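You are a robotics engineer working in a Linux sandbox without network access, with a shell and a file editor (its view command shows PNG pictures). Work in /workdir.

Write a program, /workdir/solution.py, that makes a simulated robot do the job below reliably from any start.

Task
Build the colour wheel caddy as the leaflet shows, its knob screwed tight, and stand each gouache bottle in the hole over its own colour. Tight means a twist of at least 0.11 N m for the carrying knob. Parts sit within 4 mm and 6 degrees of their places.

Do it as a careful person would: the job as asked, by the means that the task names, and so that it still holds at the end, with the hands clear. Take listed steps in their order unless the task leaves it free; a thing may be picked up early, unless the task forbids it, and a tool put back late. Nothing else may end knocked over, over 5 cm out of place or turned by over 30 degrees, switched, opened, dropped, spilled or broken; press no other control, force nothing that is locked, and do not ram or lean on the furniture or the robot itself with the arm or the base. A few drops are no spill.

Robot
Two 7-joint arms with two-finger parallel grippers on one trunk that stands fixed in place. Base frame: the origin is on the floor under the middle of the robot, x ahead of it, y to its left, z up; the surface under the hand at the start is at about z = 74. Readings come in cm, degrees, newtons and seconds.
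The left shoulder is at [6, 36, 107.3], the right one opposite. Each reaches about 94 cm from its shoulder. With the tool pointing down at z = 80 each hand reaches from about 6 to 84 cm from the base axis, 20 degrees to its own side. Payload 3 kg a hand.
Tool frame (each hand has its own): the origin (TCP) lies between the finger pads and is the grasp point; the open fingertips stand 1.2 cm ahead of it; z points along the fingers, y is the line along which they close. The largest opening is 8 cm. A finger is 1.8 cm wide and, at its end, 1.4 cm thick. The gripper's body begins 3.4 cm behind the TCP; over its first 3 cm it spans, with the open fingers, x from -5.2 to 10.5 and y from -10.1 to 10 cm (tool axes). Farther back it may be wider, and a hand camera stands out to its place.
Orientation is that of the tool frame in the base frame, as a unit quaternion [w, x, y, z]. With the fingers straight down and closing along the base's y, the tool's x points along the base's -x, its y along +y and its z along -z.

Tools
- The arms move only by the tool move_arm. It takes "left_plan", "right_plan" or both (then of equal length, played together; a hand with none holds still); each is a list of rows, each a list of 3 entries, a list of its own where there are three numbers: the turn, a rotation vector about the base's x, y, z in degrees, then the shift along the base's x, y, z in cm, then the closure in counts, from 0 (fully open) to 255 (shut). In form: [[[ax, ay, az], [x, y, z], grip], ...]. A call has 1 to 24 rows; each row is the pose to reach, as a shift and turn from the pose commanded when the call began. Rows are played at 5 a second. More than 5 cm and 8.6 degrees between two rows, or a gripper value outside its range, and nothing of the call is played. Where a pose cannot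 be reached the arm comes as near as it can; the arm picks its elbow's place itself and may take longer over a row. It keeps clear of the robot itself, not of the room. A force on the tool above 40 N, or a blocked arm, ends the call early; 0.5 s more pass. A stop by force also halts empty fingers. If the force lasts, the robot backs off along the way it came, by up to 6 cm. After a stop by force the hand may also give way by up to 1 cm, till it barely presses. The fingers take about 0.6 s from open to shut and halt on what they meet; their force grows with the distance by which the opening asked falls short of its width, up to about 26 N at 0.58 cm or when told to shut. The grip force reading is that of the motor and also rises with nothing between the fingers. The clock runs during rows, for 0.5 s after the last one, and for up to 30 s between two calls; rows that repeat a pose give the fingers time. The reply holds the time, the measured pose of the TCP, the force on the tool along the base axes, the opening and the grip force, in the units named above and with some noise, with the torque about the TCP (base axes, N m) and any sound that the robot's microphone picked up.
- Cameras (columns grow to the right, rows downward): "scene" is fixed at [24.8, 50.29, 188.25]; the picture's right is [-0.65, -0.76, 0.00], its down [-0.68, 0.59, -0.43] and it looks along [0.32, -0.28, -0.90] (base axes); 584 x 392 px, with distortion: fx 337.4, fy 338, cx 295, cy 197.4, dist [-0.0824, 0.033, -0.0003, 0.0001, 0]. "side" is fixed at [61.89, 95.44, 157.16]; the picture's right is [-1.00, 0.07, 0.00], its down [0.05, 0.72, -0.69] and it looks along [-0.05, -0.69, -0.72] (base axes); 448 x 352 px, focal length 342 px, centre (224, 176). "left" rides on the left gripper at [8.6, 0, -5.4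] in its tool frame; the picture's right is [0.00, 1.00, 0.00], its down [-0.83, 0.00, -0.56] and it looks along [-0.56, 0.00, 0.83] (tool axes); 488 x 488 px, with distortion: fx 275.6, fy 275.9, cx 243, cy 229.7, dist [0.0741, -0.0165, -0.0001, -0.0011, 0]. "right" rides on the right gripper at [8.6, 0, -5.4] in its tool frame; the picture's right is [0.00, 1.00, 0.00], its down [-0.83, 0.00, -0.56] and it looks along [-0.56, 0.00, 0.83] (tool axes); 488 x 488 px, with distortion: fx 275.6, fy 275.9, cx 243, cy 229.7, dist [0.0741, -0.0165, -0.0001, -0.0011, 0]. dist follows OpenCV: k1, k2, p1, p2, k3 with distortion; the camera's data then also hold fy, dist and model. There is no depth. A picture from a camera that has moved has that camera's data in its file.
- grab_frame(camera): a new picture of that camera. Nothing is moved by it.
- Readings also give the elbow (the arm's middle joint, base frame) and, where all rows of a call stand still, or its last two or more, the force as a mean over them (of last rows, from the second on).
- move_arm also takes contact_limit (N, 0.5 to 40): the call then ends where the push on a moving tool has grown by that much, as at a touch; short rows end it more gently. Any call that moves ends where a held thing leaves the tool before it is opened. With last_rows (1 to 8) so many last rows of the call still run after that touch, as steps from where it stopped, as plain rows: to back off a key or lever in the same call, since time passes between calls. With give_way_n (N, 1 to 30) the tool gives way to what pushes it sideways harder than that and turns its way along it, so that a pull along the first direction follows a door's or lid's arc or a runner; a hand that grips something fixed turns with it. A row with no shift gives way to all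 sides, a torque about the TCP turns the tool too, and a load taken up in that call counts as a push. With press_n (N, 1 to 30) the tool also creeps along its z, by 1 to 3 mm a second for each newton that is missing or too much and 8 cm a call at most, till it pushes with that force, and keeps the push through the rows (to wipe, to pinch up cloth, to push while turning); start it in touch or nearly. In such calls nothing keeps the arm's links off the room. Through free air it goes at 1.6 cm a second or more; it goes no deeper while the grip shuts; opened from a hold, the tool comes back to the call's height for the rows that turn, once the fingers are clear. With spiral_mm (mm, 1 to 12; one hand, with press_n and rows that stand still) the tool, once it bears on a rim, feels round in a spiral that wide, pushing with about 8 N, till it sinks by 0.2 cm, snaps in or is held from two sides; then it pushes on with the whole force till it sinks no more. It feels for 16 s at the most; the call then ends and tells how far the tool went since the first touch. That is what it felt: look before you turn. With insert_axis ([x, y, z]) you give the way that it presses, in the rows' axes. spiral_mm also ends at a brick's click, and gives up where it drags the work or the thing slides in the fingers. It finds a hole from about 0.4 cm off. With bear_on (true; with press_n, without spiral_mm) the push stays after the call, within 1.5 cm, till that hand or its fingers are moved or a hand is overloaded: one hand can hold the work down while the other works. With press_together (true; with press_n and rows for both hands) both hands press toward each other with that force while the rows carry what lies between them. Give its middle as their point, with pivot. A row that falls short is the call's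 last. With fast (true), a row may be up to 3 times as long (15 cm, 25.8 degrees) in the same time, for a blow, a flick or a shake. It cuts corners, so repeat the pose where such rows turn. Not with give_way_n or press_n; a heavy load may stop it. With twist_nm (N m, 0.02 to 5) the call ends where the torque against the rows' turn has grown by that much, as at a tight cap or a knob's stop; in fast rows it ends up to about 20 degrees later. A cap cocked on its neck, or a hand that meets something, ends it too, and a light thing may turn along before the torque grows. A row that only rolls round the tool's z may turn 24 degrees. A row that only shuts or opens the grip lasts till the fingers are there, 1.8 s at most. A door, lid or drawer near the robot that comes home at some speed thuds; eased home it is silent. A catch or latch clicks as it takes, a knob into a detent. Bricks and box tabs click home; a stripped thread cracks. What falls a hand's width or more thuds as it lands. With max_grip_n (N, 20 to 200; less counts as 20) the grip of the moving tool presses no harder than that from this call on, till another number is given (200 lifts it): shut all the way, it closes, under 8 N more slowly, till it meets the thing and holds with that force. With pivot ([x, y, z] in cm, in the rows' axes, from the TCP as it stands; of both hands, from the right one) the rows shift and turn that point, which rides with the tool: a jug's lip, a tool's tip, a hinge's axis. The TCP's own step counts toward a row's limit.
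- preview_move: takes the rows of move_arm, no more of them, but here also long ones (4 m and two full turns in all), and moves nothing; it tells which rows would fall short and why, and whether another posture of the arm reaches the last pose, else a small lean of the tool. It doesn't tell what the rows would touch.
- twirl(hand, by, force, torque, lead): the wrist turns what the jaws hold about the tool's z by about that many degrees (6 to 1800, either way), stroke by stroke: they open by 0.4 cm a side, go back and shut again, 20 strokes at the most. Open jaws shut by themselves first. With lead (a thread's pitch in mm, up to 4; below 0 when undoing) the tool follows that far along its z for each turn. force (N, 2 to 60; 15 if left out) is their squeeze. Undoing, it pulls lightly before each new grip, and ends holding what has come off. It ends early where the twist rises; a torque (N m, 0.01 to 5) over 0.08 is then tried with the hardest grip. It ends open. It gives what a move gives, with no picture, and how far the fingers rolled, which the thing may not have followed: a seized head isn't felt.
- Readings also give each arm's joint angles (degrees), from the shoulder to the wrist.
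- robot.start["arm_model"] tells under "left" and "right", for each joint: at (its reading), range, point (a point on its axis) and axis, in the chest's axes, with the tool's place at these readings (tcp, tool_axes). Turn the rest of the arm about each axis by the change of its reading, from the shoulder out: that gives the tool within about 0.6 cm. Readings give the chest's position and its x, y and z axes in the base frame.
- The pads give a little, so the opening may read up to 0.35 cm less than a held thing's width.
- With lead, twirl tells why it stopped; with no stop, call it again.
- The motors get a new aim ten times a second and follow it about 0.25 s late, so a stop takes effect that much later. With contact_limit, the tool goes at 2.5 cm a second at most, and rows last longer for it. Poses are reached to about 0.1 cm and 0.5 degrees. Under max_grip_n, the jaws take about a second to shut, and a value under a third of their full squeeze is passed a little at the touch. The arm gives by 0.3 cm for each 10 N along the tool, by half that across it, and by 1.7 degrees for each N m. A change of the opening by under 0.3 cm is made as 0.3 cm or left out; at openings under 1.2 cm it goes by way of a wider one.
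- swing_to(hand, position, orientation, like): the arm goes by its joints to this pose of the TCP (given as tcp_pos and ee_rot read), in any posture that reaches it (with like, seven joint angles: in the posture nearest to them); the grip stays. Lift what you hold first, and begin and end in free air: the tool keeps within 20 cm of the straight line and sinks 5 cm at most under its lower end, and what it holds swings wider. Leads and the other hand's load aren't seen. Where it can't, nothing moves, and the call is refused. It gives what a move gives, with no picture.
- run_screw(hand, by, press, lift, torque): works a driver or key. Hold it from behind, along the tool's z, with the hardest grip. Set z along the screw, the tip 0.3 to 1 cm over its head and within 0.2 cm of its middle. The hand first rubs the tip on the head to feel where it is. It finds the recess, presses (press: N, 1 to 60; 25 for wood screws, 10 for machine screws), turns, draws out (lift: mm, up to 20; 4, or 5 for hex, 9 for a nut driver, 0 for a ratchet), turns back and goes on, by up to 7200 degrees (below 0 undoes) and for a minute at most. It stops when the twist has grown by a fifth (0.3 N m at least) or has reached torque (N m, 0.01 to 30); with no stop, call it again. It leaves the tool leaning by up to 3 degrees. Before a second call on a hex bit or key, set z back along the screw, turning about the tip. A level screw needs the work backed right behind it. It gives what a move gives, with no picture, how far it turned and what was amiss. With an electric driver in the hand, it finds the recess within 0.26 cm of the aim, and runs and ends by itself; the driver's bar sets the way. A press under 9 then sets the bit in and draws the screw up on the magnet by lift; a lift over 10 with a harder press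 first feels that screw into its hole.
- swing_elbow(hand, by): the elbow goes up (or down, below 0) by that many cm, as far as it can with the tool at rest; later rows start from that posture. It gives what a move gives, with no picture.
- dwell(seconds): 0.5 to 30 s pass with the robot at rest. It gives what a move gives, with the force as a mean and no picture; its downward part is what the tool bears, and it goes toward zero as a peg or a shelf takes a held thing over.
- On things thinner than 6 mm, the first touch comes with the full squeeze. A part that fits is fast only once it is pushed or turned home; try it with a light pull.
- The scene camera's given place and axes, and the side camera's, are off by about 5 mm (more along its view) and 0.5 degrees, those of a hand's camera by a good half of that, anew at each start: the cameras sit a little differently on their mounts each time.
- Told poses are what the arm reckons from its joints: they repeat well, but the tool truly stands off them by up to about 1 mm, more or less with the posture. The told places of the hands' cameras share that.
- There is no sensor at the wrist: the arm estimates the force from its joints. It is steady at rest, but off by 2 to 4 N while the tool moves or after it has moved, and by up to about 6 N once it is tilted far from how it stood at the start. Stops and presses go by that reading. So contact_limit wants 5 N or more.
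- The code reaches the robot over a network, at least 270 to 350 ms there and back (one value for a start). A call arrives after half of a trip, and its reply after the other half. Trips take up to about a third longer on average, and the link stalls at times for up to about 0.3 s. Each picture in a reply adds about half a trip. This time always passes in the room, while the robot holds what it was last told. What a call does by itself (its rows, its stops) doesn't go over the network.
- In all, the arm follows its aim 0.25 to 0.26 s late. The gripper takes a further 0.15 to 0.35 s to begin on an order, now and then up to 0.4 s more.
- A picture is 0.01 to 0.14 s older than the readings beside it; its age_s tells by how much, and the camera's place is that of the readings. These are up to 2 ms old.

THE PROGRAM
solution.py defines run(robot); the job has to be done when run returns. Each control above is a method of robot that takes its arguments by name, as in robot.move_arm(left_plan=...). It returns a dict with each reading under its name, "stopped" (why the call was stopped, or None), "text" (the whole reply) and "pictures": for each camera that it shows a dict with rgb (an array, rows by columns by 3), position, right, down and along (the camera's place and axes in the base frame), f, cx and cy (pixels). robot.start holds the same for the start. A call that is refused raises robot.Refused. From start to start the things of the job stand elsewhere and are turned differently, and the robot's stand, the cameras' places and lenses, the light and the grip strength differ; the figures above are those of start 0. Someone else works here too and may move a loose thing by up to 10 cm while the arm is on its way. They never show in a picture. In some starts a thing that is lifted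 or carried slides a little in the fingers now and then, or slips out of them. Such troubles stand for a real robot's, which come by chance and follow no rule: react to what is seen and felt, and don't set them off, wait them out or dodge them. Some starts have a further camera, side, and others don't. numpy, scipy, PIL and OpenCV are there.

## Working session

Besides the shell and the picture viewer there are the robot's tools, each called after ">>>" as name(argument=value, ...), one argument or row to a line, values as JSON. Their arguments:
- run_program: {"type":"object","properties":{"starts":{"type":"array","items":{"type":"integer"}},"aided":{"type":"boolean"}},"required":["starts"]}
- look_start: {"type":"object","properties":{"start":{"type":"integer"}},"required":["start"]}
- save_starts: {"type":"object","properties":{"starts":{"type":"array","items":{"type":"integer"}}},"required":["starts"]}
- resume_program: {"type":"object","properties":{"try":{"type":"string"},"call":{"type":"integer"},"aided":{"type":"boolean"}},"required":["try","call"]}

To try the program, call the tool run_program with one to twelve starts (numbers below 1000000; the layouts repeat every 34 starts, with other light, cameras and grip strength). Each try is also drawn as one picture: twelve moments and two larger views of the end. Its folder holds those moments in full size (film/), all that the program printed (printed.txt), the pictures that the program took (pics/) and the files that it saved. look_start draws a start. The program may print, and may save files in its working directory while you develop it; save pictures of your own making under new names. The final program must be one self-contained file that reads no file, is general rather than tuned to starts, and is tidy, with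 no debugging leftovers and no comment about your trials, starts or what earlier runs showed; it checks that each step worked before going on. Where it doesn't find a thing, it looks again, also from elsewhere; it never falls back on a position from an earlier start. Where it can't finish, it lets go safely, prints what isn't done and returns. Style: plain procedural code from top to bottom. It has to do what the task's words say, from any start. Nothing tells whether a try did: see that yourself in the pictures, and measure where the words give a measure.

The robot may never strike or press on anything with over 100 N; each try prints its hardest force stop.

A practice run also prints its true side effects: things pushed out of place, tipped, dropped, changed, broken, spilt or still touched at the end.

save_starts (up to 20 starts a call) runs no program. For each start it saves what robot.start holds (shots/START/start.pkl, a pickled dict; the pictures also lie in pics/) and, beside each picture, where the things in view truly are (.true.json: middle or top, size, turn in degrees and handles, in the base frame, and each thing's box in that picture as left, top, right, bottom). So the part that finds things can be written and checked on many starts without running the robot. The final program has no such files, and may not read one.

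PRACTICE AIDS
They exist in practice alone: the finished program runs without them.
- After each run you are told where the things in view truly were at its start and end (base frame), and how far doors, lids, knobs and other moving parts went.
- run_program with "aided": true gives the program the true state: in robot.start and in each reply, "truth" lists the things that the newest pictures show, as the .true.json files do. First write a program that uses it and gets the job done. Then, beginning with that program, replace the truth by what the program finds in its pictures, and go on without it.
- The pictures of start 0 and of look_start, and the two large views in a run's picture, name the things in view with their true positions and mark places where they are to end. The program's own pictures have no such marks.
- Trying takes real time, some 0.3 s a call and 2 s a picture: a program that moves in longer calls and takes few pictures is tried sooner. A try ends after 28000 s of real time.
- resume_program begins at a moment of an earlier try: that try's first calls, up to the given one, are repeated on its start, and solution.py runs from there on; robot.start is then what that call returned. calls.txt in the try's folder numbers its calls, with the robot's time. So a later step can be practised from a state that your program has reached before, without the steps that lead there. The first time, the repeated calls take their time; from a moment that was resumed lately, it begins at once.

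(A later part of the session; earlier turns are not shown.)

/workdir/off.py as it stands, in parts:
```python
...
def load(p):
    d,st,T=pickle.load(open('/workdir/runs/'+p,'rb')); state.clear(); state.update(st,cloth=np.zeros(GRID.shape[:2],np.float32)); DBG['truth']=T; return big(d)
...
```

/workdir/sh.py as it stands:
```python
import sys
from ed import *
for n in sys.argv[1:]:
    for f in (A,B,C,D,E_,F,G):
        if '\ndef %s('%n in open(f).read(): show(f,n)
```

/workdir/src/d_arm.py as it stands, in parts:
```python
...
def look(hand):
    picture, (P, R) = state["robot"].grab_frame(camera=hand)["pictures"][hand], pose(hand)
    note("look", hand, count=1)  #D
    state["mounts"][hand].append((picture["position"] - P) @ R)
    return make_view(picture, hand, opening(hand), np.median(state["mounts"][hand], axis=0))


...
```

```bash
cd /workdir && awk '$2>430 && $2<1000' runs/065_start400/calls.txt | awk '{printf "%s:%s:%s ", $1,$2,substr($4,1,4)}' ; echo; ls runs/065_start400/pics | sed -n '150,330p' | tr '\n' ' '; cat pm.py
```

```text
244:449.4:move 245:452.6:swin 246:453.0:grab 247:457.0:swin 248:457.3:grab 249:461.3:swin 250:461.7:grab 251:473.3:swin 252:474.3:move 253:474.6:grab 254:476.6:move 255:476.9:grab 256:480.6:move 257:481.0:grab 258:483.5:move 259:483.8:grab 260:485.2:move 261:486.5:move 262:486.8:grab 263:488.4:move 264:491.9:swin 265:493.5:move 266:493.9:grab 267:495.9:move 268:496.3:grab 269:498.5:move 270:500.6:move 271:502.1:move 272:503.9:move 273:505.4:move 274:506.6:move 275:506.9:grab 276:530.8:move 277:532.1:move 278:537.1:swin 279:537.4:grab 280:541.5:swin 281:541.9:grab 282:545.8:swin 283:546.1:grab 284:550.9:swin 285:551.2:grab 286:553.1:move 287:553.5:grab 288:557.0:move 289:557.3:grab 290:559.8:move 291:560.1:grab 292:561.6:move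 293:562.8:move 294:563.1:grab 295:564.7:move 296:566.8:swin 297:567.1:grab 298:569.1:move 299:570.5:move 300:570.9:grab 301:572.4:move 302:573.7:move 303:576.6:move 304:578.3:move 305:581.9:move 306:584.0:move 307:585.4:move 308:586.7:move 309:587.0:grab 310:588.4:move 311:588.8:grab 312:591.3:move 313:594.6:move 314:594.9:grab 315:598.3:move 316:599.4:move 317:601.6:move 318:608.5:move 319:610.8:move 320:613.6:move 321:613.9:grab 322:615.4:move 323:616.5:move 324:618.7:move 325:621.9:move 326:624.8:move 327:627.0:move 328:629.1:move 329:629.4:grab 330:630.8:move 331:631.9:move 332:634.1:move 333:640.9:move 334:644.6:move 335:646.8:move 336:649.3:move 337:649.6:grab 338:651.2:move 339:652.2:move 340:654.3:move 341:659.5:move 342:661.8:move 343:664.6:move 344:664.9:grab 345:666.2:move 346:667.2:move 347:669.5:move 348:676.7:move 349:678.8:move 350:681.7:move 351:682.0:grab 352:683.2:move 353:684.3:move 354:686.5:move 355:692.2:move 356:694.4:move 357:697.3:move 358:697.6:grab 359:698.9:move 360:700.0:move 361:702.2:move 362:705.4:move 363:708.2:move 364:710.4:move 365:712.5:move 366:712.8:grab 367:714.2:move 368:715.3:move 369:717.5:move 370:724.0:move 371:726.4:move 372:729.2:move 373:729.5:grab 374:730.8:move 375:731.8:move 376:734.1:move 377:740.5:move 378:742.8:move 379:745.6:move 380:746.0:grab 381:747.2:move 382:748.2:move 383:750.7:move 384:755.7:move 385:757.8:move 386:760.6:move 387:761.0:grab 388:762.2:move 389:763.2:move 390:765.3:move 391:767.2:move 392:770.1:move 393:772.8:move 394:774.6:move 395:775.0:grab 396:776.4:move 397:777.5:move 398:779.7:move 399:788.5:move 400:790.6:move 401:792.0:move 402:793.3:move 403:795.2:move 404:797.5:swin 405:797.9:grab 406:801.9:swin 407:802.2:grab 408:805.1:swin 409:805.5:grab 410:808.0:swin 411:808.3:grab 412:815.3:swin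 413:815.7:grab 414:819.7:swin 415:820.0:grab 416:824.1:swin 417:824.4:grab 418:830.8:swin 419:831.1:grab 420:834.5:swin 421:834.8:grab 422:837.7:swin 423:838.0:grab 424:843.1:swin 425:843.5:grab 426:851.6:swin 427:852.0:grab 428:856.0:swin 429:856.3:grab 430:859.3:swin 431:859.6:grab 432:862.1:swin 433:862.4:grab 434:884.6:swin 435:885.0:grab 436:889.0:swin 437:889.4:grab 438:893.4:swin 439:893.8:grab 440:900.1:swin 441:900.5:grab 442:903.8:swin 443:904.2:grab 444:906.3:swin 445:906.7:grab 446:911.0:swin 447:911.4:grab 448:919.0:swin 449:919.4:grab 450:923.4:swin 451:923.8:grab 452:926.7:swin 453:927.0:grab 454:929.5:swin 455:929.8:grab 456:952.4:swin 457:952.8:grab 458:956.8:swin 459:957.2:grab 460:961.3:swin 461:961.6:grab 462:968.0:swin 463:968.3:grab 464:971.7:swin 465:972.0:grab 466:974.9:swin 467:975.2:grab 468:980.3:swin 469:980.6:grab 470:988.5:swin 471:988.8:grab 472:992.8:swin 473:993.2:grab 474:996.1:swin 475:996.5:grab 476:998.9:swin 477:999.3:grab 
1067_left.png 1069_left.json 1069_left.png 106_right.json 106_right.png 1071_left.json 1071_left.png 1073_left.json 1073_left.png 1075_left.json 1075_left.png 1077_left.json 1077_left.png 1079_left.json 1079_left.png 1081_left.json 1081_left.png 1083_left.json 1083_left.png 1085_left.json 1085_left.png 1087_left.json 1087_left.png 1089_left.json 1089_left.png 108_right.json 108_right.png 1091_left.json 1091_left.png 1093_left.json 1093_left.png 1095_left.json 1095_left.png 1097_left.json 1097_left.png 1099_left.json 1099_left.png 1102_left.json 1102_left.png 1104_left.json 1104_left.png 1106_left.json 1106_left.png 1108_left.json 1108_left.png 110_right.json 110_right.png 1110_left.json 1110_left.png 1112_left.json 1112_left.png 1114_left.json 1114_left.png 1116_left.json 1116_left.png 1118_left.json 1118_left.png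 1120_left.json 1120_left.png 1122_left.json 1122_left.png 1124_left.json 1124_left.png 1126_left.json 1126_left.png 1128_left.json 1128_left.png 1130_left.json 1130_left.png 1132_left.json 1132_left.png 1134_left.json 1134_left.png 113_right.json 113_right.png 116_right.json 116_right.png 121_right.json 121_right.png 124_right.json 124_right.png 133_right.json 133_right.png 135_right.json 135_right.png 140_left.json 140_left.png 142_left.json 142_left.png 144_left.json 144_left.png 147_left.json 147_left.png 150_left.json 150_left.png 154_left.json 154_left.png 158_left.json 158_left.png 167_left.json 167_left.png 169_left.json 169_left.png 173_left.json 173_left.png 176_left.json 176_left.png 178_left.json 178_left.png 180_left.json 180_left.png 183_left.json 183_left.png 188_left.json 188_left.png 191_left.json 191_left.png 200_left.json 200_left.png 202_left.json 202_left.png 205_left.json 205_left.png 207_left.json 207_left.png 210_left.json 210_left.png 213_left.json 213_left.png 215_left.json 215_left.png 218_left.json 218_left.png 220_left.json 220_left.png 223_left.json 223_left.png 227_left.json 227_left.png 230_left.json 230_left.png 239_left.json 239_left.png 241_left.json 241_left.png 245_left.json 245_left.png 247_left.json 247_left.png 249_left.json 249_left.png 252_left.json 252_left.png 254_left.json 254_left.png 257_left.json 257_left.png 259_left.json 259_left.png 262_left.json 262_left.png 265_left.json 265_left.png 268_left.json 268_left.png 278_left.json 278_left.png 280_left.json 280_left.png 284_left.json 284_left.png 286_left.json 286_left.png 288_left.json 288_left.png 292_left.json 292_left.png 294_left.json 294_left.png 296_left.json 296_left.png import sys,cv2,numpy as np,glob,os
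# pm.py run x0 y0 x1 y1 zoom calls...
run=sys.argv[1]; x0,y0,x1,y1=map(int,sys.argv[2:6]); z=float(sys.argv[6]); ims=[]
looks=[int(l[:5]) for l in open(f'/workdir/runs/{run}/log.txt') if ' look ' in l]
pics=sorted(glob.glob(f'/workdir/runs/{run}/pics/*.png'),key=lambda f:int(os.path.basename(f).split('_')[0]))[-len(looks):]
for n in sys.argv[7:]:
    k=int(np.argmin(np.abs(np.array(looks)-int(n))))
    im=cv2.resize(cv2.imread(pics[k])[y0:y1,x0:x1],None,fx=z,fy=z,interpolation=cv2.INTER_CUBIC); cv2.putText(im,str(looks[k]),(3,14),0,.5,(255,255,255)); ims.append(im)
c=min(len(ims),max(1,1300//ims[0].shape[1]))
while len(ims)%c: ims.append(0*ims[0])
cv2.imwrite('/workdir/v/m.png',np.vstack([np.hstack(ims[i:i+c]) for i in range(0,len(ims),c)]))
```

```bash
cd /workdir && sed -n 280,345p src/f_handle.py
```

```text
        return skin_match(skin(before, old_view), skin(found, view))

    def better(found, slides, sides, swings, pivot=(0, 1, 0)):
        axis = before["R"][:, 2]
        fits = [fit_in_hand(dict(before, c=R @ (before["c"] + slide * axis + side * np.cross(axis, [0, 1, 0])), R=R @ before["R"]), view)
                for slide in slides for side in sides for R in turn(np.outer(swings, pivot))]
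        fits = [fit_in_hand(t, view) for t in fits if t["score"] > 0.9 * found["score"] and gain(t) > enough]
        fits = [t for t in fits if t["score"] > max(1.12 * found["score"], 0.5) and match(t) > 0.8 * match(found)]
        return max(fits, key=lambda t: t["score"] * match(t), default=found)

    note("hold", held["kind"], "same %.2f" % sameness(before, view, old_view), truth_error(in_room(held, view["P"], view["R"])))  #D
    if sameness(before, view, old_view) > 0.65:
        state["as seen"] = before, view
        return view
    enough = max(0.6 + 2 * gain(before), 0.1)
    found = better(fit_in_hand(fit_in_hand(before, view), view), np.arange(-2.4, 2.5, 0.4), [0], [0])
    if held["kind"] == "plate" and found["score"] < 0.8 * before["score"]:
        found = better(found, np.arange(-1.2, 0.4, 0.3), [0], np.arange(-30, 31, 3), before["R"][:, 2])
    if change(found) > 0.35 or found["score"] < (0.92 if gain(found) > enough else 0.8) * before["score"]:
        found = better(found, np.arange(-2.1, 2.2, 0.7), [0, -0.5, 0.5], [0, -8, 8, -18, 18, -30, 30, -44, 44, -58, 58])
    note("hold", held["kind"], "SLID" * int(gain(found) > enough), "%.2f" % change(found), middle(found) - middle(before), "turn", turn_vector(found["R"] @ before["R"].T), "score %.2f/%.2f gain %.2f/%.2f" % (found["score"], before["score"], gain(found), gain(before)), truth_error(in_room(held, view["P"], view["R"])))  #D
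    if gain(found) > enough:
        dump("hold", (view, held, before, found, old_view))  #D
        spin = found["R"] @ before["R"].T
        state["held"], state["as seen"] = dict(held, c=found["c"] + spin @ (held["c"] - before["c"]), R=spin @ held["R"]), (found, view)
    return view


def tool_for(hand, goal, R):
    """The tool pose nearest to the axes R that brings the held thing to a goal."""
    held = state["held"]
    R = turn_onto(R @ held["R"][:, 2], goal["R"][:, 2]) @ R
    if held["kind"] == "plate":
        R = turn([0, 0, wrap(heading(goal["R"][:, 0]) - heading(R @ held["R"][:, 0]), 90)]) @ R
    P = goal["c"] - R @ held["c"]
    if not np.isfinite(pose_costs(hand, P[None] + 0.3 * UP, R[None], opening(hand), all_things(), leeway=0.3)[0]):
        raise RuntimeError(f"the {goal['kind']} has shifted too far in the fingers")
    return P, R


def release_costs(hand, goal):
    """The costs, places and axes of the tool poses that bring the held thing to a goal."""
    held = state["held"]
    R = np.array([goal["R"] @ turn([0, 0, spin]) @ held["R"].T for spin in range(0, 360, 90 if held["kind"] == "plate" else 5)])
    P = goal["c"] - R @ held["c"]
    cost = pose_costs(hand, P + 0.1 * UP, R, held["width"] + RELEASE_SLACK - 0.1, all_things(), 14 if "slot" in goal else 8)
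    return cost + 6 * np.abs(R[:, 2, 1]), P, R


def choose_release(hand, goal):
    cost, P, R = release_costs(hand, goal)
    if not np.isfinite(cost.min()):
        raise RuntimeError(f"no way to set the {goal['kind']} down as it is held")
    note("release cost %.2f" % cost.min())  #D
    return P[cost.argmin()], R[cost.argmin()]


def let_go(hand, rise):
    state["held"] = None
    set_opening(hand, opening(hand) + 0.1 + RELEASE_SLACK)
    free_move(hand, pose(hand)[0] + 2.5 * UP, None, 0.9)
    free_move(hand, pose(hand)[0] + (rise - 2.5) * UP)


def press_down(hand, P, R):
    """Lower the tool toward a pose and a little past it, until what it holds bears on something."""
```

```bash
cd /workdir && cat > pf.py <<'E'
import sys,cv2,numpy as np,glob,os,json
# pf.py run x0 y0 x1 y1 zoom calls...   (no log needed; a:b gives all grabs in the range)
run=sys.argv[1]; x0,y0,x1,y1=map(int,sys.argv[2:6]); z=float(sys.argv[6]); ims=[]
looks=[int(l.split()[0]) for l in open(f'/workdir/runs/{run}/calls.txt') if 'grab_frame' in l]
pics=sorted(glob.glob(f'/workdir/runs/{run}/pics/*.png'),key=lambda f:int(os.path.basename(f).split('_')[0]))[-len(looks):]
ks=[]
for n in sys.argv[7:]:
    if ':' in n:
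        a,b=map(int,n.split(':')); ks+=[k for k,c in enumerate(looks) if a<=c<=b]
    else: ks.append(int(np.argmin(np.abs(np.array(looks)-int(n)))))
for k in ks:
    im=cv2.resize(cv2.imread(pics[k])[y0:y1,x0:x1],None,fx=z,fy=z,interpolation=cv2.INTER_CUBIC); cv2.putText(im,str(looks[k])+os.path.basename(pics[k]).split('_')[1][0],(3,14),0,.5,(255,255,255)); ims.append(im)
c=min(len(ims),max(1,1300//ims[0].shape[1]))
while len(ims)%c: ims.append(0*ims[0])
cv2.imwrite('/workdir/v/m.png',np.vstack([np.hstack(ims[i:i+c]) for i in range(0,len(ims),c)]))
E
python3 pf.py 065_start400 0 0 488 488 0.66 309:411; cat runs/065_start400/pics/296_left.json
```

```text
{"position": [59.16, -2.18, 81.83], "right": [0.8316, -0.5555, 0.0025], "down": [-0.4303, -0.6415, 0.6352], "along": [-0.3512, -0.5292, -0.7724], "f": 275.6, "cx": 243.0, "cy": 229.7, "fy": 275.9, "dist": [0.0741, -0.0165, -0.0001, -0.0011, 0], "model": "radial", "age_s": 0.033}
```

View /workdir/v/m.png

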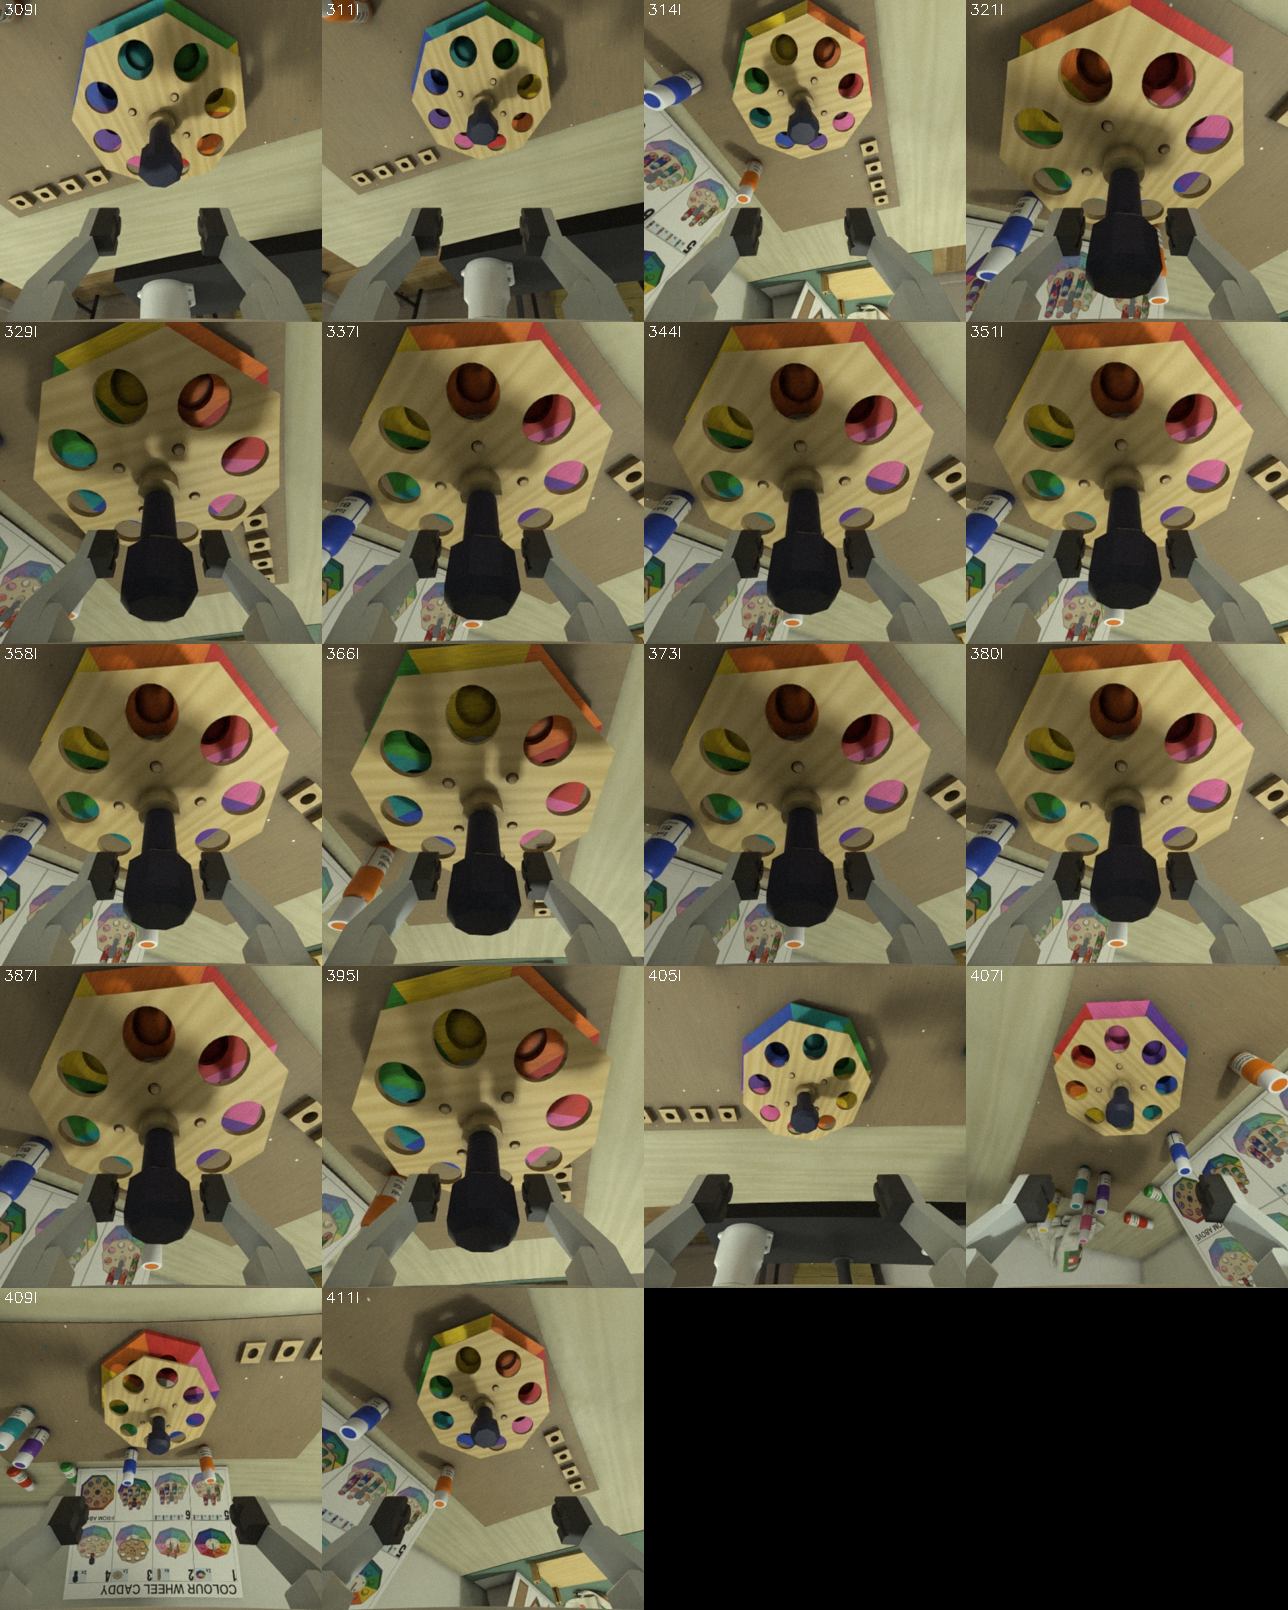

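```bash
cd /workdir && for d in runs/06[13]_*/ runs/05[5-9]_*/; do [ -f $d/log.txt ] && echo -n "$(grep -c ' stroke ' $d/log.txt) "; done; echo; grep -h " stroke " runs/063_start30[05]/log.txt runs/063_start292/log.txt| cut -c1-200; python3 pf.py 065_start400 170 190 320 470 1.4 321:395; cp v/m.png v/m1.png
```

```text
0 11 10 11 9 13 8 11 12 9 11 14 11 9 9 10 11 9 10 8 8 9 12 9 10 12 0 9 9 8 11 9 11 9 11 9 12 9 11 12 11 10 8 9 9 10 13 9 0 
 304 t 558.0 r 933 stroke 135.0 135.0 False kno[65.4, -4.9, 88.3]/0/18.0 bas[65.4, -4.9, 79.1]/0/-95.0
 317 t 583.0 r 972 stroke 270.0 270.0 False kno[65.4, -4.9, 86.4]/0/-117.0 bas[65.4, -4.9, 79.1]/0/-95.0
 324 t 599.9 r1004 stroke 270.0 270.0 False kno[65.5, -4.9, 86.3]/0/-26.0 bas[65.5, -4.9, 79.1]/0/-95.0
 331 t 615.7 r1034 stroke 270.0 270.0 False kno[65.5, -4.9, 86.2]/0/64.0 bas[65.5, -4.9, 79.1]/0/-95.0
 338 t 631.8 r1066 stroke 270.0 270.0 False kno[65.5, -4.9, 86.1]/0/154.0 bas[65.5, -4.9, 79.1]/0/-95.0
 345 t 650.8 r1109 stroke 270.0 270.0 False kno[65.5, -4.9, 86.0]/0/-116.0 bas[65.5, -4.9, 79.1]/0/-95.0
 352 t 666.3 r1139 stroke 270.0 270.0 False kno[65.6, -4.9, 85.9]/0/-25.0 bas[65.6, -4.9, 79.1]/0/-95.0
 361 t 683.5 r1172 stroke 270.0 58.173611230318386 True kno[65.6, -5.0, 85.8]/0/64.0 bas[65.6, -5.0, 79.1]/0/-95.0
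 320 t 584.2 r 933 stroke 135.0 135.0 False kno[74.7, 12.9, 88.4]/0/56.0 bas[74.8, 12.9, 79.6]/0/94.0
 333 t 609.5 r 971 stroke 270.0 270.0 False kno[74.8, 13.0, 86.5]/0/-79.0 bas[74.8, 13.0, 79.6]/0/93.0
 340 t 625.5 r1001 stroke 270.0 270.0 False kno[74.8, 13.0, 86.4]/0/11.0 bas[74.8, 13.0, 79.6]/0/93.0
 347 t 641.4 r1030 stroke 270.0 270.0 False kno[74.8, 13.0, 86.3]/0/101.0 bas[74.8, 13.0, 79.6]/0/93.0
 354 t 657.7 r1061 stroke 270.0 270.0 False kno[74.9, 13.0, 86.2]/0/-169.0 bas[74.9, 13.0, 79.6]/0/93.0
 361 t 673.6 r1096 stroke 270.0 270.0 False kno[74.9, 13.0, 86.1]/0/-79.0 bas[74.9, 13.0, 79.6]/0/93.0
 368 t 693.3 r1140 stroke 270.0 270.0 False kno[74.9, 13.0, 86.0]/0/10.0 bas[74.9, 13.0, 79.6]/0/93.0
 376 t 709.0 r1170 stroke 270.0 38.253684710993454 False kno[75.1, 13.1, 86.0]/0/100.0 bas[75.1, 13.1, 79.6]/0/92.0
 385 t 721.4 r1194 stroke 270.0 4.052251704253223 True kno[75.1, 13.1, 85.9]/0/42.0 bas[75.1, 13.1, 79.6]/0/92.0
 382 t 714.6 r1097 stroke 135.0 135.0 False kno[70.4, 18.3, 87.7]/0/10.0 bas[70.4, 18.3, 78.8]/0/-84.0
 396 t 741.3 r1133 stroke 270.0 270.0 False kno[70.3, 18.2, 85.7]/0/-125.0 bas[70.3, 18.2, 78.8]/0/-83.0
 403 t 756.1 r1158 stroke 225.0 225.0 False kno[70.4, 18.3, 85.7]/0/-35.0 bas[70.4, 18.3, 78.8]/0/-84.0
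 410 t 771.0 r1183 stroke 225.0 225.0 False kno[70.5, 18.3, 85.6]/0/100.0 bas[70.5, 18.3, 78.8]/0/-84.0
 417 t 789.1 r1216 stroke 225.0 225.0 False kno[70.5, 18.3, 85.5]/0/-126.0 bas[70.5, 18.3, 78.8]/0/-84.0
 424 t 803.8 r1241 stroke 225.0 225.0 False kno[70.6, 18.4, 85.4]/0/9.0 bas[70.6, 18.4, 78.8]/0/-85.0
 431 t 820.1 r1275 stroke 270.0 270.0 False kno[70.6, 18.4, 85.4]/0/144.0 bas[70.6, 18.4, 78.8]/0/-85.0
 438 t 836.1 r1306 stroke 270.0 270.0 False kno[70.7, 18.4, 85.3]/0/-126.0 bas[70.7, 18.4, 78.8]/0/-85.0
 447 t 852.0 r1337 stroke 270.0 109.75808982541827 True kno[70.7, 18.4, 85.2]/0/-35.0 bas[70.7, 18.4, 78.8]/0/-85.0
```

View /workdir/v/m1.png

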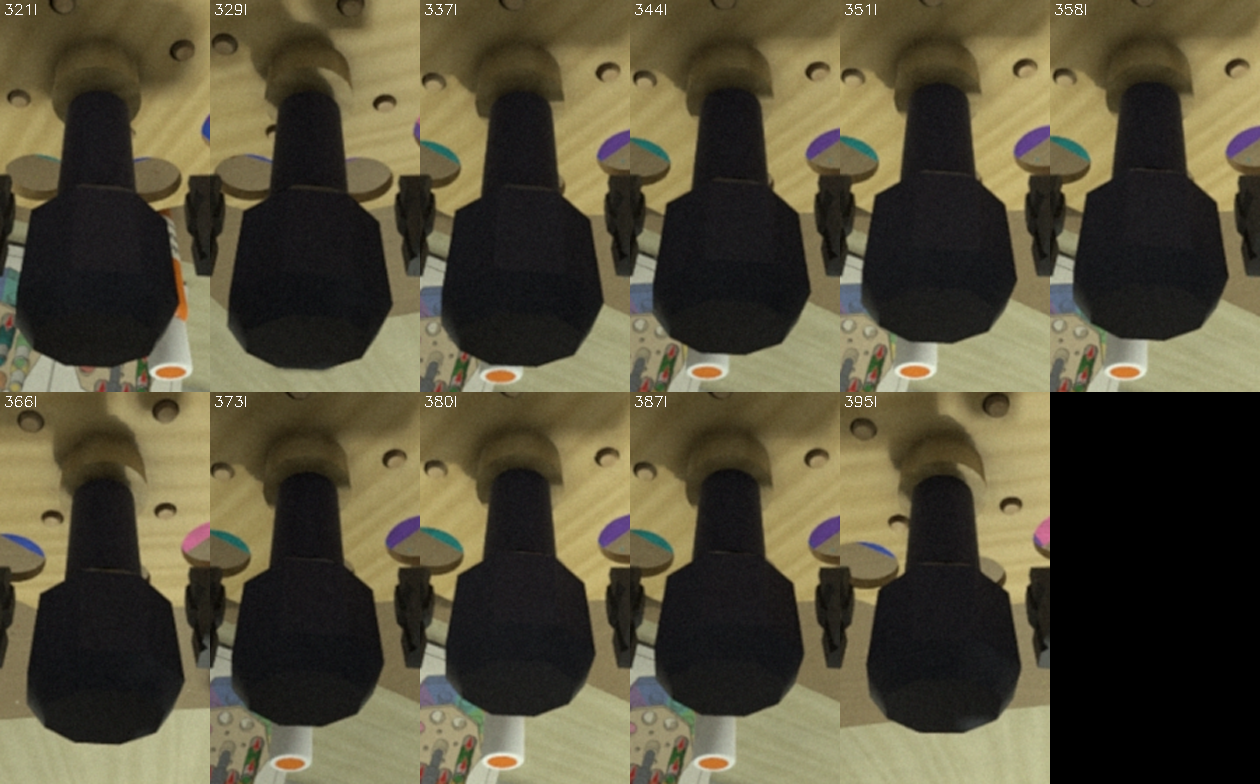

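View /workdir/runs/065_start405/film.png

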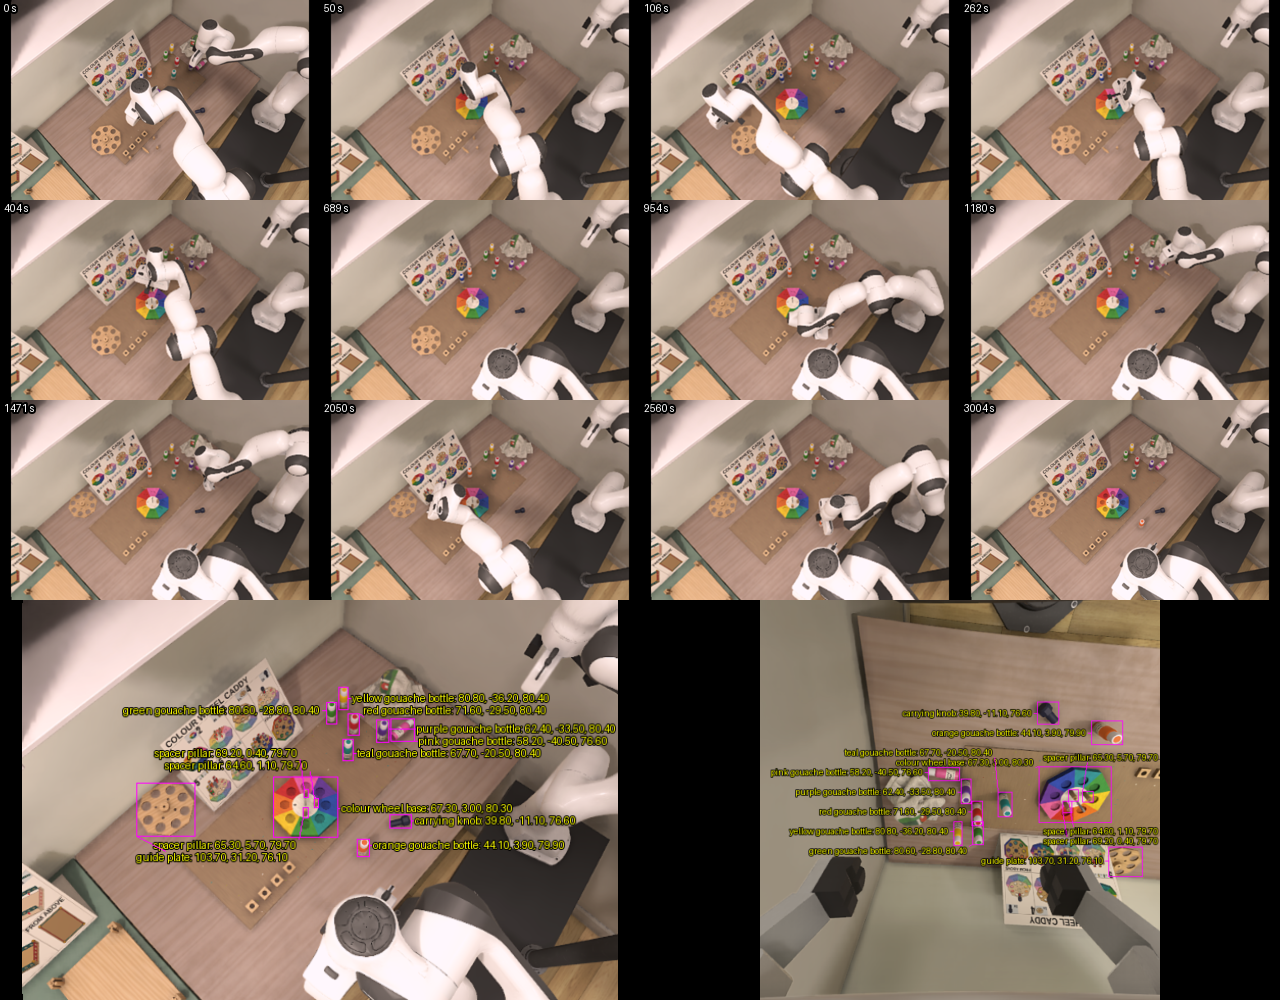

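```bash
cd /workdir && awk '$1>125 && $1<420' runs/065_start405/calls.txt | awk '{printf "%s:%d%s ", $1,$2,substr($4,1,1)}'
```

```text
126:243m 127:245m 128:245g 129:247m 130:249s 131:251m 132:251g 133:253m 134:254m 135:255g 136:256m 137:257m 138:261m 139:263m 140:265m 141:266m 142:268m 143:268g 144:269m 145:270g 146:274m 147:277s 148:278m 149:278g 150:280m 151:281g 152:284m 153:285g 154:287m 155:288g 156:289m 157:290m 158:291g 159:292m 160:295s 161:296m 162:297g 163:300m 164:302m 165:302g 166:303m 167:305m 168:308m 169:310m 170:312m 171:313m 172:315m 173:315g 174:317m 175:317g 176:319m 177:325s 178:326g 179:330s 180:330g 181:334s 182:335g 183:341s 184:343m 185:343g 186:345m 187:345g 188:348m 189:349g 190:351m 191:352g 192:353m 193:354m 194:355g 195:357m 196:360s 197:362m 198:362g 199:365m 200:365g 201:368m 202:371m 203:372m 204:374m 205:376m 206:377m 207:377g 208:381m 209:382m 210:385s 211:386m 212:386g 213:388m 214:388g 215:392m 216:392g 217:395m 218:395g 219:397m 220:398m 221:399g 222:400m 223:404s 224:405m 225:405g 226:407m 227:409m 228:409g 229:411m 230:412m 231:416m 232:418m 233:420m 234:421m 235:423m 236:423g 237:425m 238:425g 239:428m 240:432s 241:432g 242:436s 243:436g 244:441s 245:441g 246:445s 247:446m 248:447g 249:449m 250:449g 251:452m 252:453g 253:455m 254:455g 255:457m 256:458m 257:459g 258:460m 259:463s 260:463g 261:466s 262:467m 263:468g 264:470m 265:470g 266:473m 267:476m 268:477m 269:479m 270:481m 271:482m 272:482g 273:484m 274:486m 275:491s 276:491g 277:495s 278:495g 279:498s 280:499g 281:502s 282:503g 283:510s 284:510g 285:514s 286:515g 287:519s 288:519g 289:557s 290:557g 291:561s 292:562g 293:566s 294:566g 295:576s 296:577g 297:581s 298:581g 299:585s 300:585g 301:615s 302:619s 303:619g 304:626s 305:626g 306:629s 307:629g 308:632s 309:632g 310:636s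 311:637g 312:643s 313:644g 314:648s 315:648g 316:652s 317:653g 318:688s 319:692s 320:693m 321:693g 322:696m 323:696g 324:699m 325:699g 326:702m 327:702g 328:704m 329:705m 330:705g 331:707m 332:710s 333:712m 334:712g 335:714m 336:715g 337:717m 338:720m 339:722m 340:724m 341:725m 342:726m 343:727g 344:756m 345:758m 346:761s 347:761g 348:763m 349:764g 350:767m 351:768g 352:771m 353:771g 354:772m 355:774m 356:774g 357:776m 358:781s 359:783m 360:783g 361:785m 362:785g 363:788m 364:791m 365:792m 366:794m 367:796m 368:797m 369:797g 370:806s 371:810s 372:811m 373:812g 374:814m 375:814g 376:817m 377:818g 378:820m 379:820g 380:822m 381:823m 382:824g 383:825m 384:831s 385:833m 386:837s 387:838g 388:842s 389:842g 390:846s 391:847g 392:850s 393:850g 394:857s 395:857g 396:862s 397:862g 398:866s 399:866g 400:904s 401:904g 402:908s 403:908g 404:913s 405:913g 406:924s 407:925m 408:926g 409:928m 410:928g 411:931m 412:931g 413:934m 414:934g 415:936m 416:937m 417:937g 418:939m 419:943s 
```

```bash
cd /workdir && python3 pf.py 065_start405 0 0 488 488 0.66 198:290
```

```text
(no output)
```

View /workdir/v/m.png

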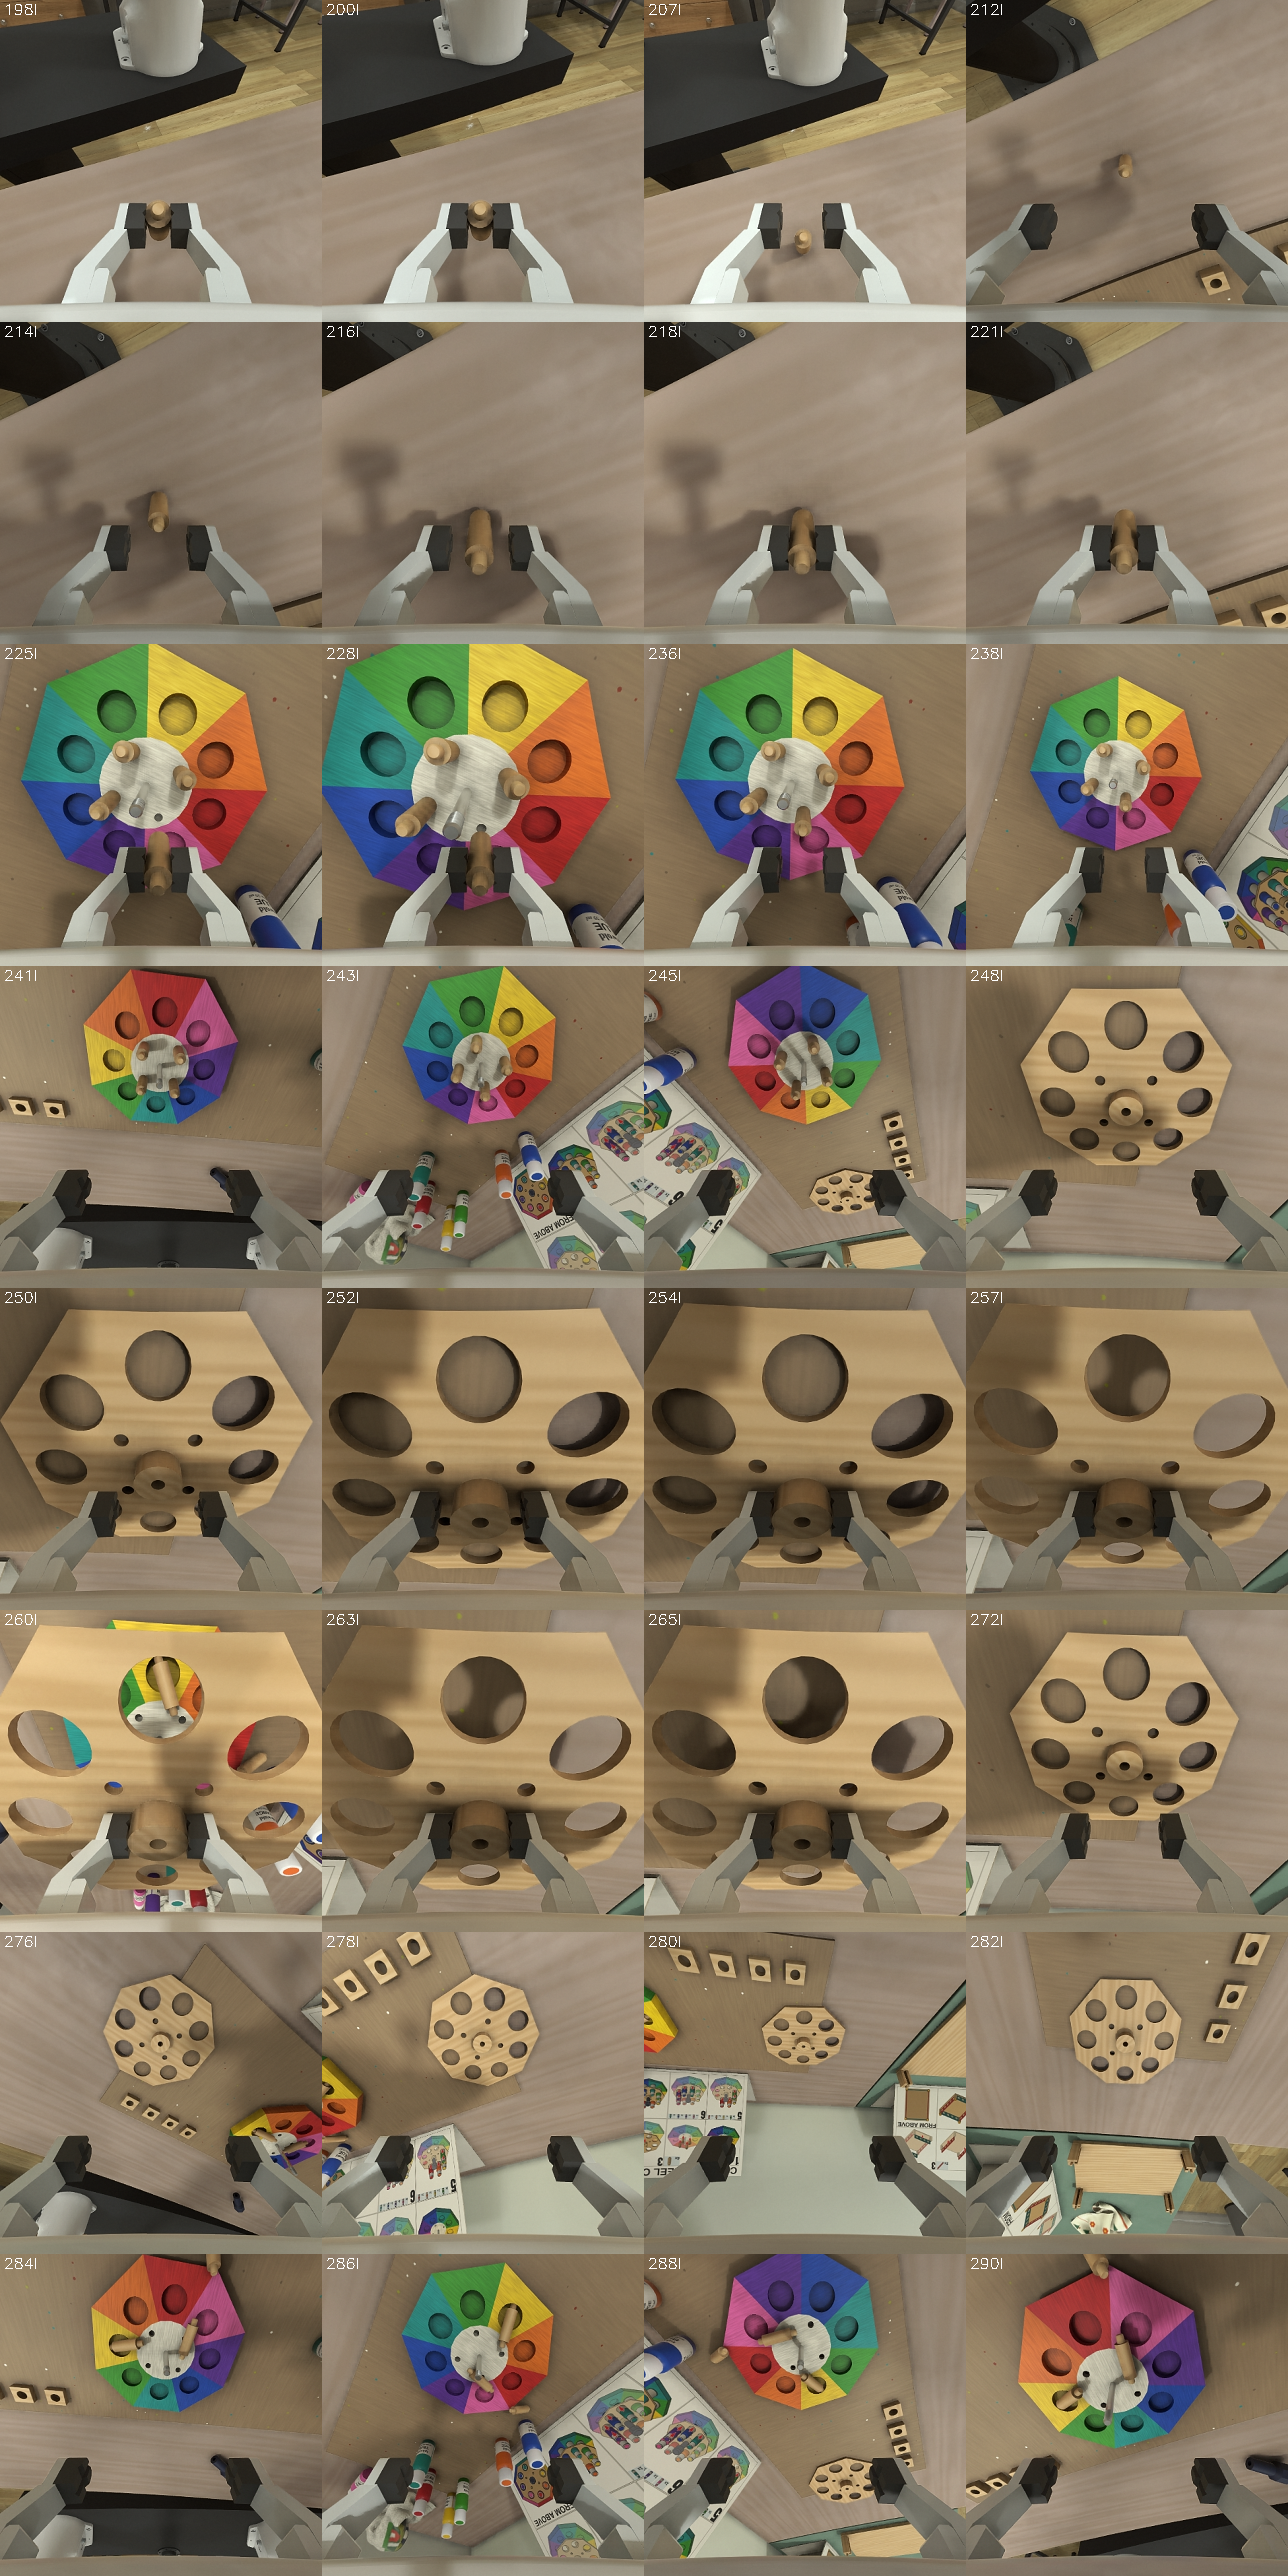

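```bash
cd /workdir && cat src/d_arm.py | sed -n 1,420p | grep -n "^def " ; python3 sh.py find_way travel swing_clear swing_path swing 2>/dev/null
```

```text
4:def forward(hand, q):
17:def shoulder(hand):
21:def inverse(hand, P, R, seed=None):
43:def hand_points(width):
56:def rim_points(thing):
61:def link_points(hand, q):
69:def solid_distance(points, solids):
81:def room_distance(hand, points, things):
96:def pose_costs(hand, P, R, width, things, rise=0, leeway=0):
122:def command(name, **arguments):
132:def pose(hand):
137:def opening(hand):
141:def move(hand, P, R=None, step=3.0, rest=0, ease=1, **options):
155:def free_move(hand, P, R=None, step=3.0):
166:def set_opening(hand, width):
171:def shut(hand):
176:def all_things():
180:def path_room(hand, postures, points):
188:def swing(hand, start, end):
204:def find_way(hand, P, R):
238:def travel(hand, P, R):
257:def open_place(hand):
261:def park_place(hand):
265:def park(hand):
270:def make_way_for(hand):
274:def look(hand):
281:def look_at(point, count, hands=HANDS, height=24.0):
305:def widen(hand):
def find_way(hand, P, R):
    """The places to rise to and to sink from on the way to a pose, and the postures between them; None if no way is clear.

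    At the end of the arm's reach, rising and sinking lean toward the shoulder.
    """
    here, axes = pose(hand)
    points = hand_points(opening(hand))[0]
    if state["held"]:
        points = np.r_[points, rim_points(state["held"])]
    hang = [-(points @ r[2]).min() for r in (axes, R)]
    middle_way = shoulder(hand) + polar(44, heading((here + P) / 2 - shoulder(hand)))
    now, most, best = np.array([state["reading"][hand + "_joint angles"]]), 0, None
    for lean, detour, level in product((0, 0.2), (None, middle_way, open_place(hand)), (13.5, 17.5, 22, 27)):
        places = [p + (UP + lean * unit(flat(shoulder(hand) - p))) * max(0, state["desk"] + level + h - p[2]) for p, h in zip((here, P), hang)]
        turned = [axes, R]
        if detour is not None:
            places.insert(1, flat(detour) + UP * (state["desk"] + level + max(hang) + 4))
            turned.insert(1, tool_axes(heading(R[:, 1]) - 90))
        q, reached = inverse(hand, np.array(places), np.array(turned))
        if places[0][2] > here[2] + 0.3:
            q[:1], reached[:1] = inverse(hand, places[0][None], axes[None], now)
        else:
            q[0], reached[0] = now[0], True
        if reached.all():
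            room = path_room(hand, q, points)
            if room.min() > most:
                most, best = room.min(), (places, q)
            if room.min() > np.clip(min(room[0], room[-1]) - 0.3, 0.5, 2):
                note("travel", hand, P, "level", level, "detour", detour, "lean", lean, "room %.1f" % room.min(), "q", q[-1].round())  #D
                return places, q
    note("travel TIGHT", hand, P, "room %.1f" % most)  #D
    return best

def travel(hand, P, R):
    """Rise, swing over everything to above a pose, and sink to it; a cramped arm first comes out into the open."""
    way = find_way(hand, P, R)
    if not way:
        here = pose(hand)[0]
        for place in (here, open_place(hand)):
            move(hand, flat(place) + max(here[2], state["desk"] + 27) * UP, step=1, contact_limit=9)
        way = find_way(hand, P, R)
    if not way:
        raise RuntimeError(f"no clear way for the {hand} hand")
    places, q = way
    if places[0][2] > pose(hand)[0][2] + 0.3:
        free_move(hand, places[0], step=4)
    for start, end in zip(q, q[1:]):
        swing(hand, start, end)
    if places[-1][2] > P[2] + 0.3:
        free_move(hand, P, R, 4)

def swing(hand, start, end):
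    """Go by the joints from one posture to another, in halves if the robot refuses the whole."""
    P, R, _, _ = forward(hand, end[None])
    x, y, z, w = Rotation.from_matrix(R[0]).as_quat()
    try:
        stopped = command("swing_to", hand=hand, position=list(P[0]), orientation=[w, x, y, z], like=list(end))["stopped"]
    except state["robot"].Refused:
        note("REFUSED", start.round(), end.round(), state["reading"][hand + "_joint angles"], count=1)  #D
        if np.abs(end - start).max() < 25:
            return free_move(hand, P[0], R[0])
        swing(hand, start, (start + end) / 2)
        return swing(hand, (start + end) / 2, end)
    if stopped:
        raise RuntimeError(f"the {hand} arm's swing was stopped ({stopped})")
```

```bash
cd /workdir && cat > pj.py <<'E'
import sys,glob,os,json,numpy as np
def poses(run):
    looks=[int(l.split()[0]) for l in open(f'/workdir/runs/{run}/calls.txt') if 'grab_frame' in l]
    pics=sorted(glob.glob(f'/workdir/runs/{run}/pics/*.png'),key=lambda f:int(os.path.basename(f).split('_')[0]))[-len(looks):]
    A=np.array([[0, 1, 0], [-0.82687, 0, -0.5624], [-0.5624, 0, 0.82687]]); out={}
    for c,p in zip(looks,pics):
        j=json.load(open(p[:-3]+'json')); M=np.array([j['right'],j['down'],j['along']]); R=M.T@A
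        u,_,v=np.linalg.svd(R); R=u@v
        out[c]=(np.array(j['position'])-R@[8.6,0,-5.4],R,p,j)
    return out
if __name__=='__main__':
    np.set_printoptions(precision=2,suppress=True)
    for c,(P,R,p,j) in poses(sys.argv[1]).items():
        if int(sys.argv[2])<=c<=int(sys.argv[3]): print(c,os.path.basename(p),P,'z',R[:,2],'yaw %.0f'%np.degrees(np.arctan2(R[1,0],R[0,0])))
E
python3 pj.py 065_start405 236 265; ls runs/065_start405/film
```

```text
236 272_left.png [69.48  1.11 87.13] z [-0.11  0.33 -0.94] yaw 109
238 274_left.png [69.44  1.11 93.14] z [-0.11  0.32 -0.94] yaw 109
241 278_left.png [67.21  3.68 98.6 ] z [ 0.  0. -1.] yaw 0
243 280_left.png [67.47  3.62 98.65] z [-0.  0. -1.] yaw 120
245 282_left.png [67.45  3.88 98.64] z [ 0.  0. -1.] yaw -120
248 285_left.png [75.32 39.34 85.95] z [ 0. -0. -1.] yaw -180
250 288_left.png [75.33 39.4  79.99] z [ 0.    0.01 -1.  ] yaw -179
252 290_left.png [75.37 39.37 77.46] z [-0.  0. -1.] yaw -180
254 292_left.png [75.35 39.38 77.47] z [-0.  0. -1.] yaw -180
257 295_left.png [75.35 39.39 83.42] z [ 0.  0. -1.] yaw -180
260 298_left.png [67.34  3.67 90.8 ] z [ 0.  0. -1.] yaw 84
263 301_left.png [75.41 39.33 82.42] z [ 0. -0. -1.] yaw -180
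265 303_left.png [75.35 39.42 80.48] z [-0.   -0.01 -1.  ] yaw -180
00_0s.png
01_50s.png
02_106s.png
03_262s.png
04_404s.png
05_689s.png
06_954s.png
07_1180s.png
08_1471s.png
09_2050s.png
10_2560s.png
11_3004s.png
```

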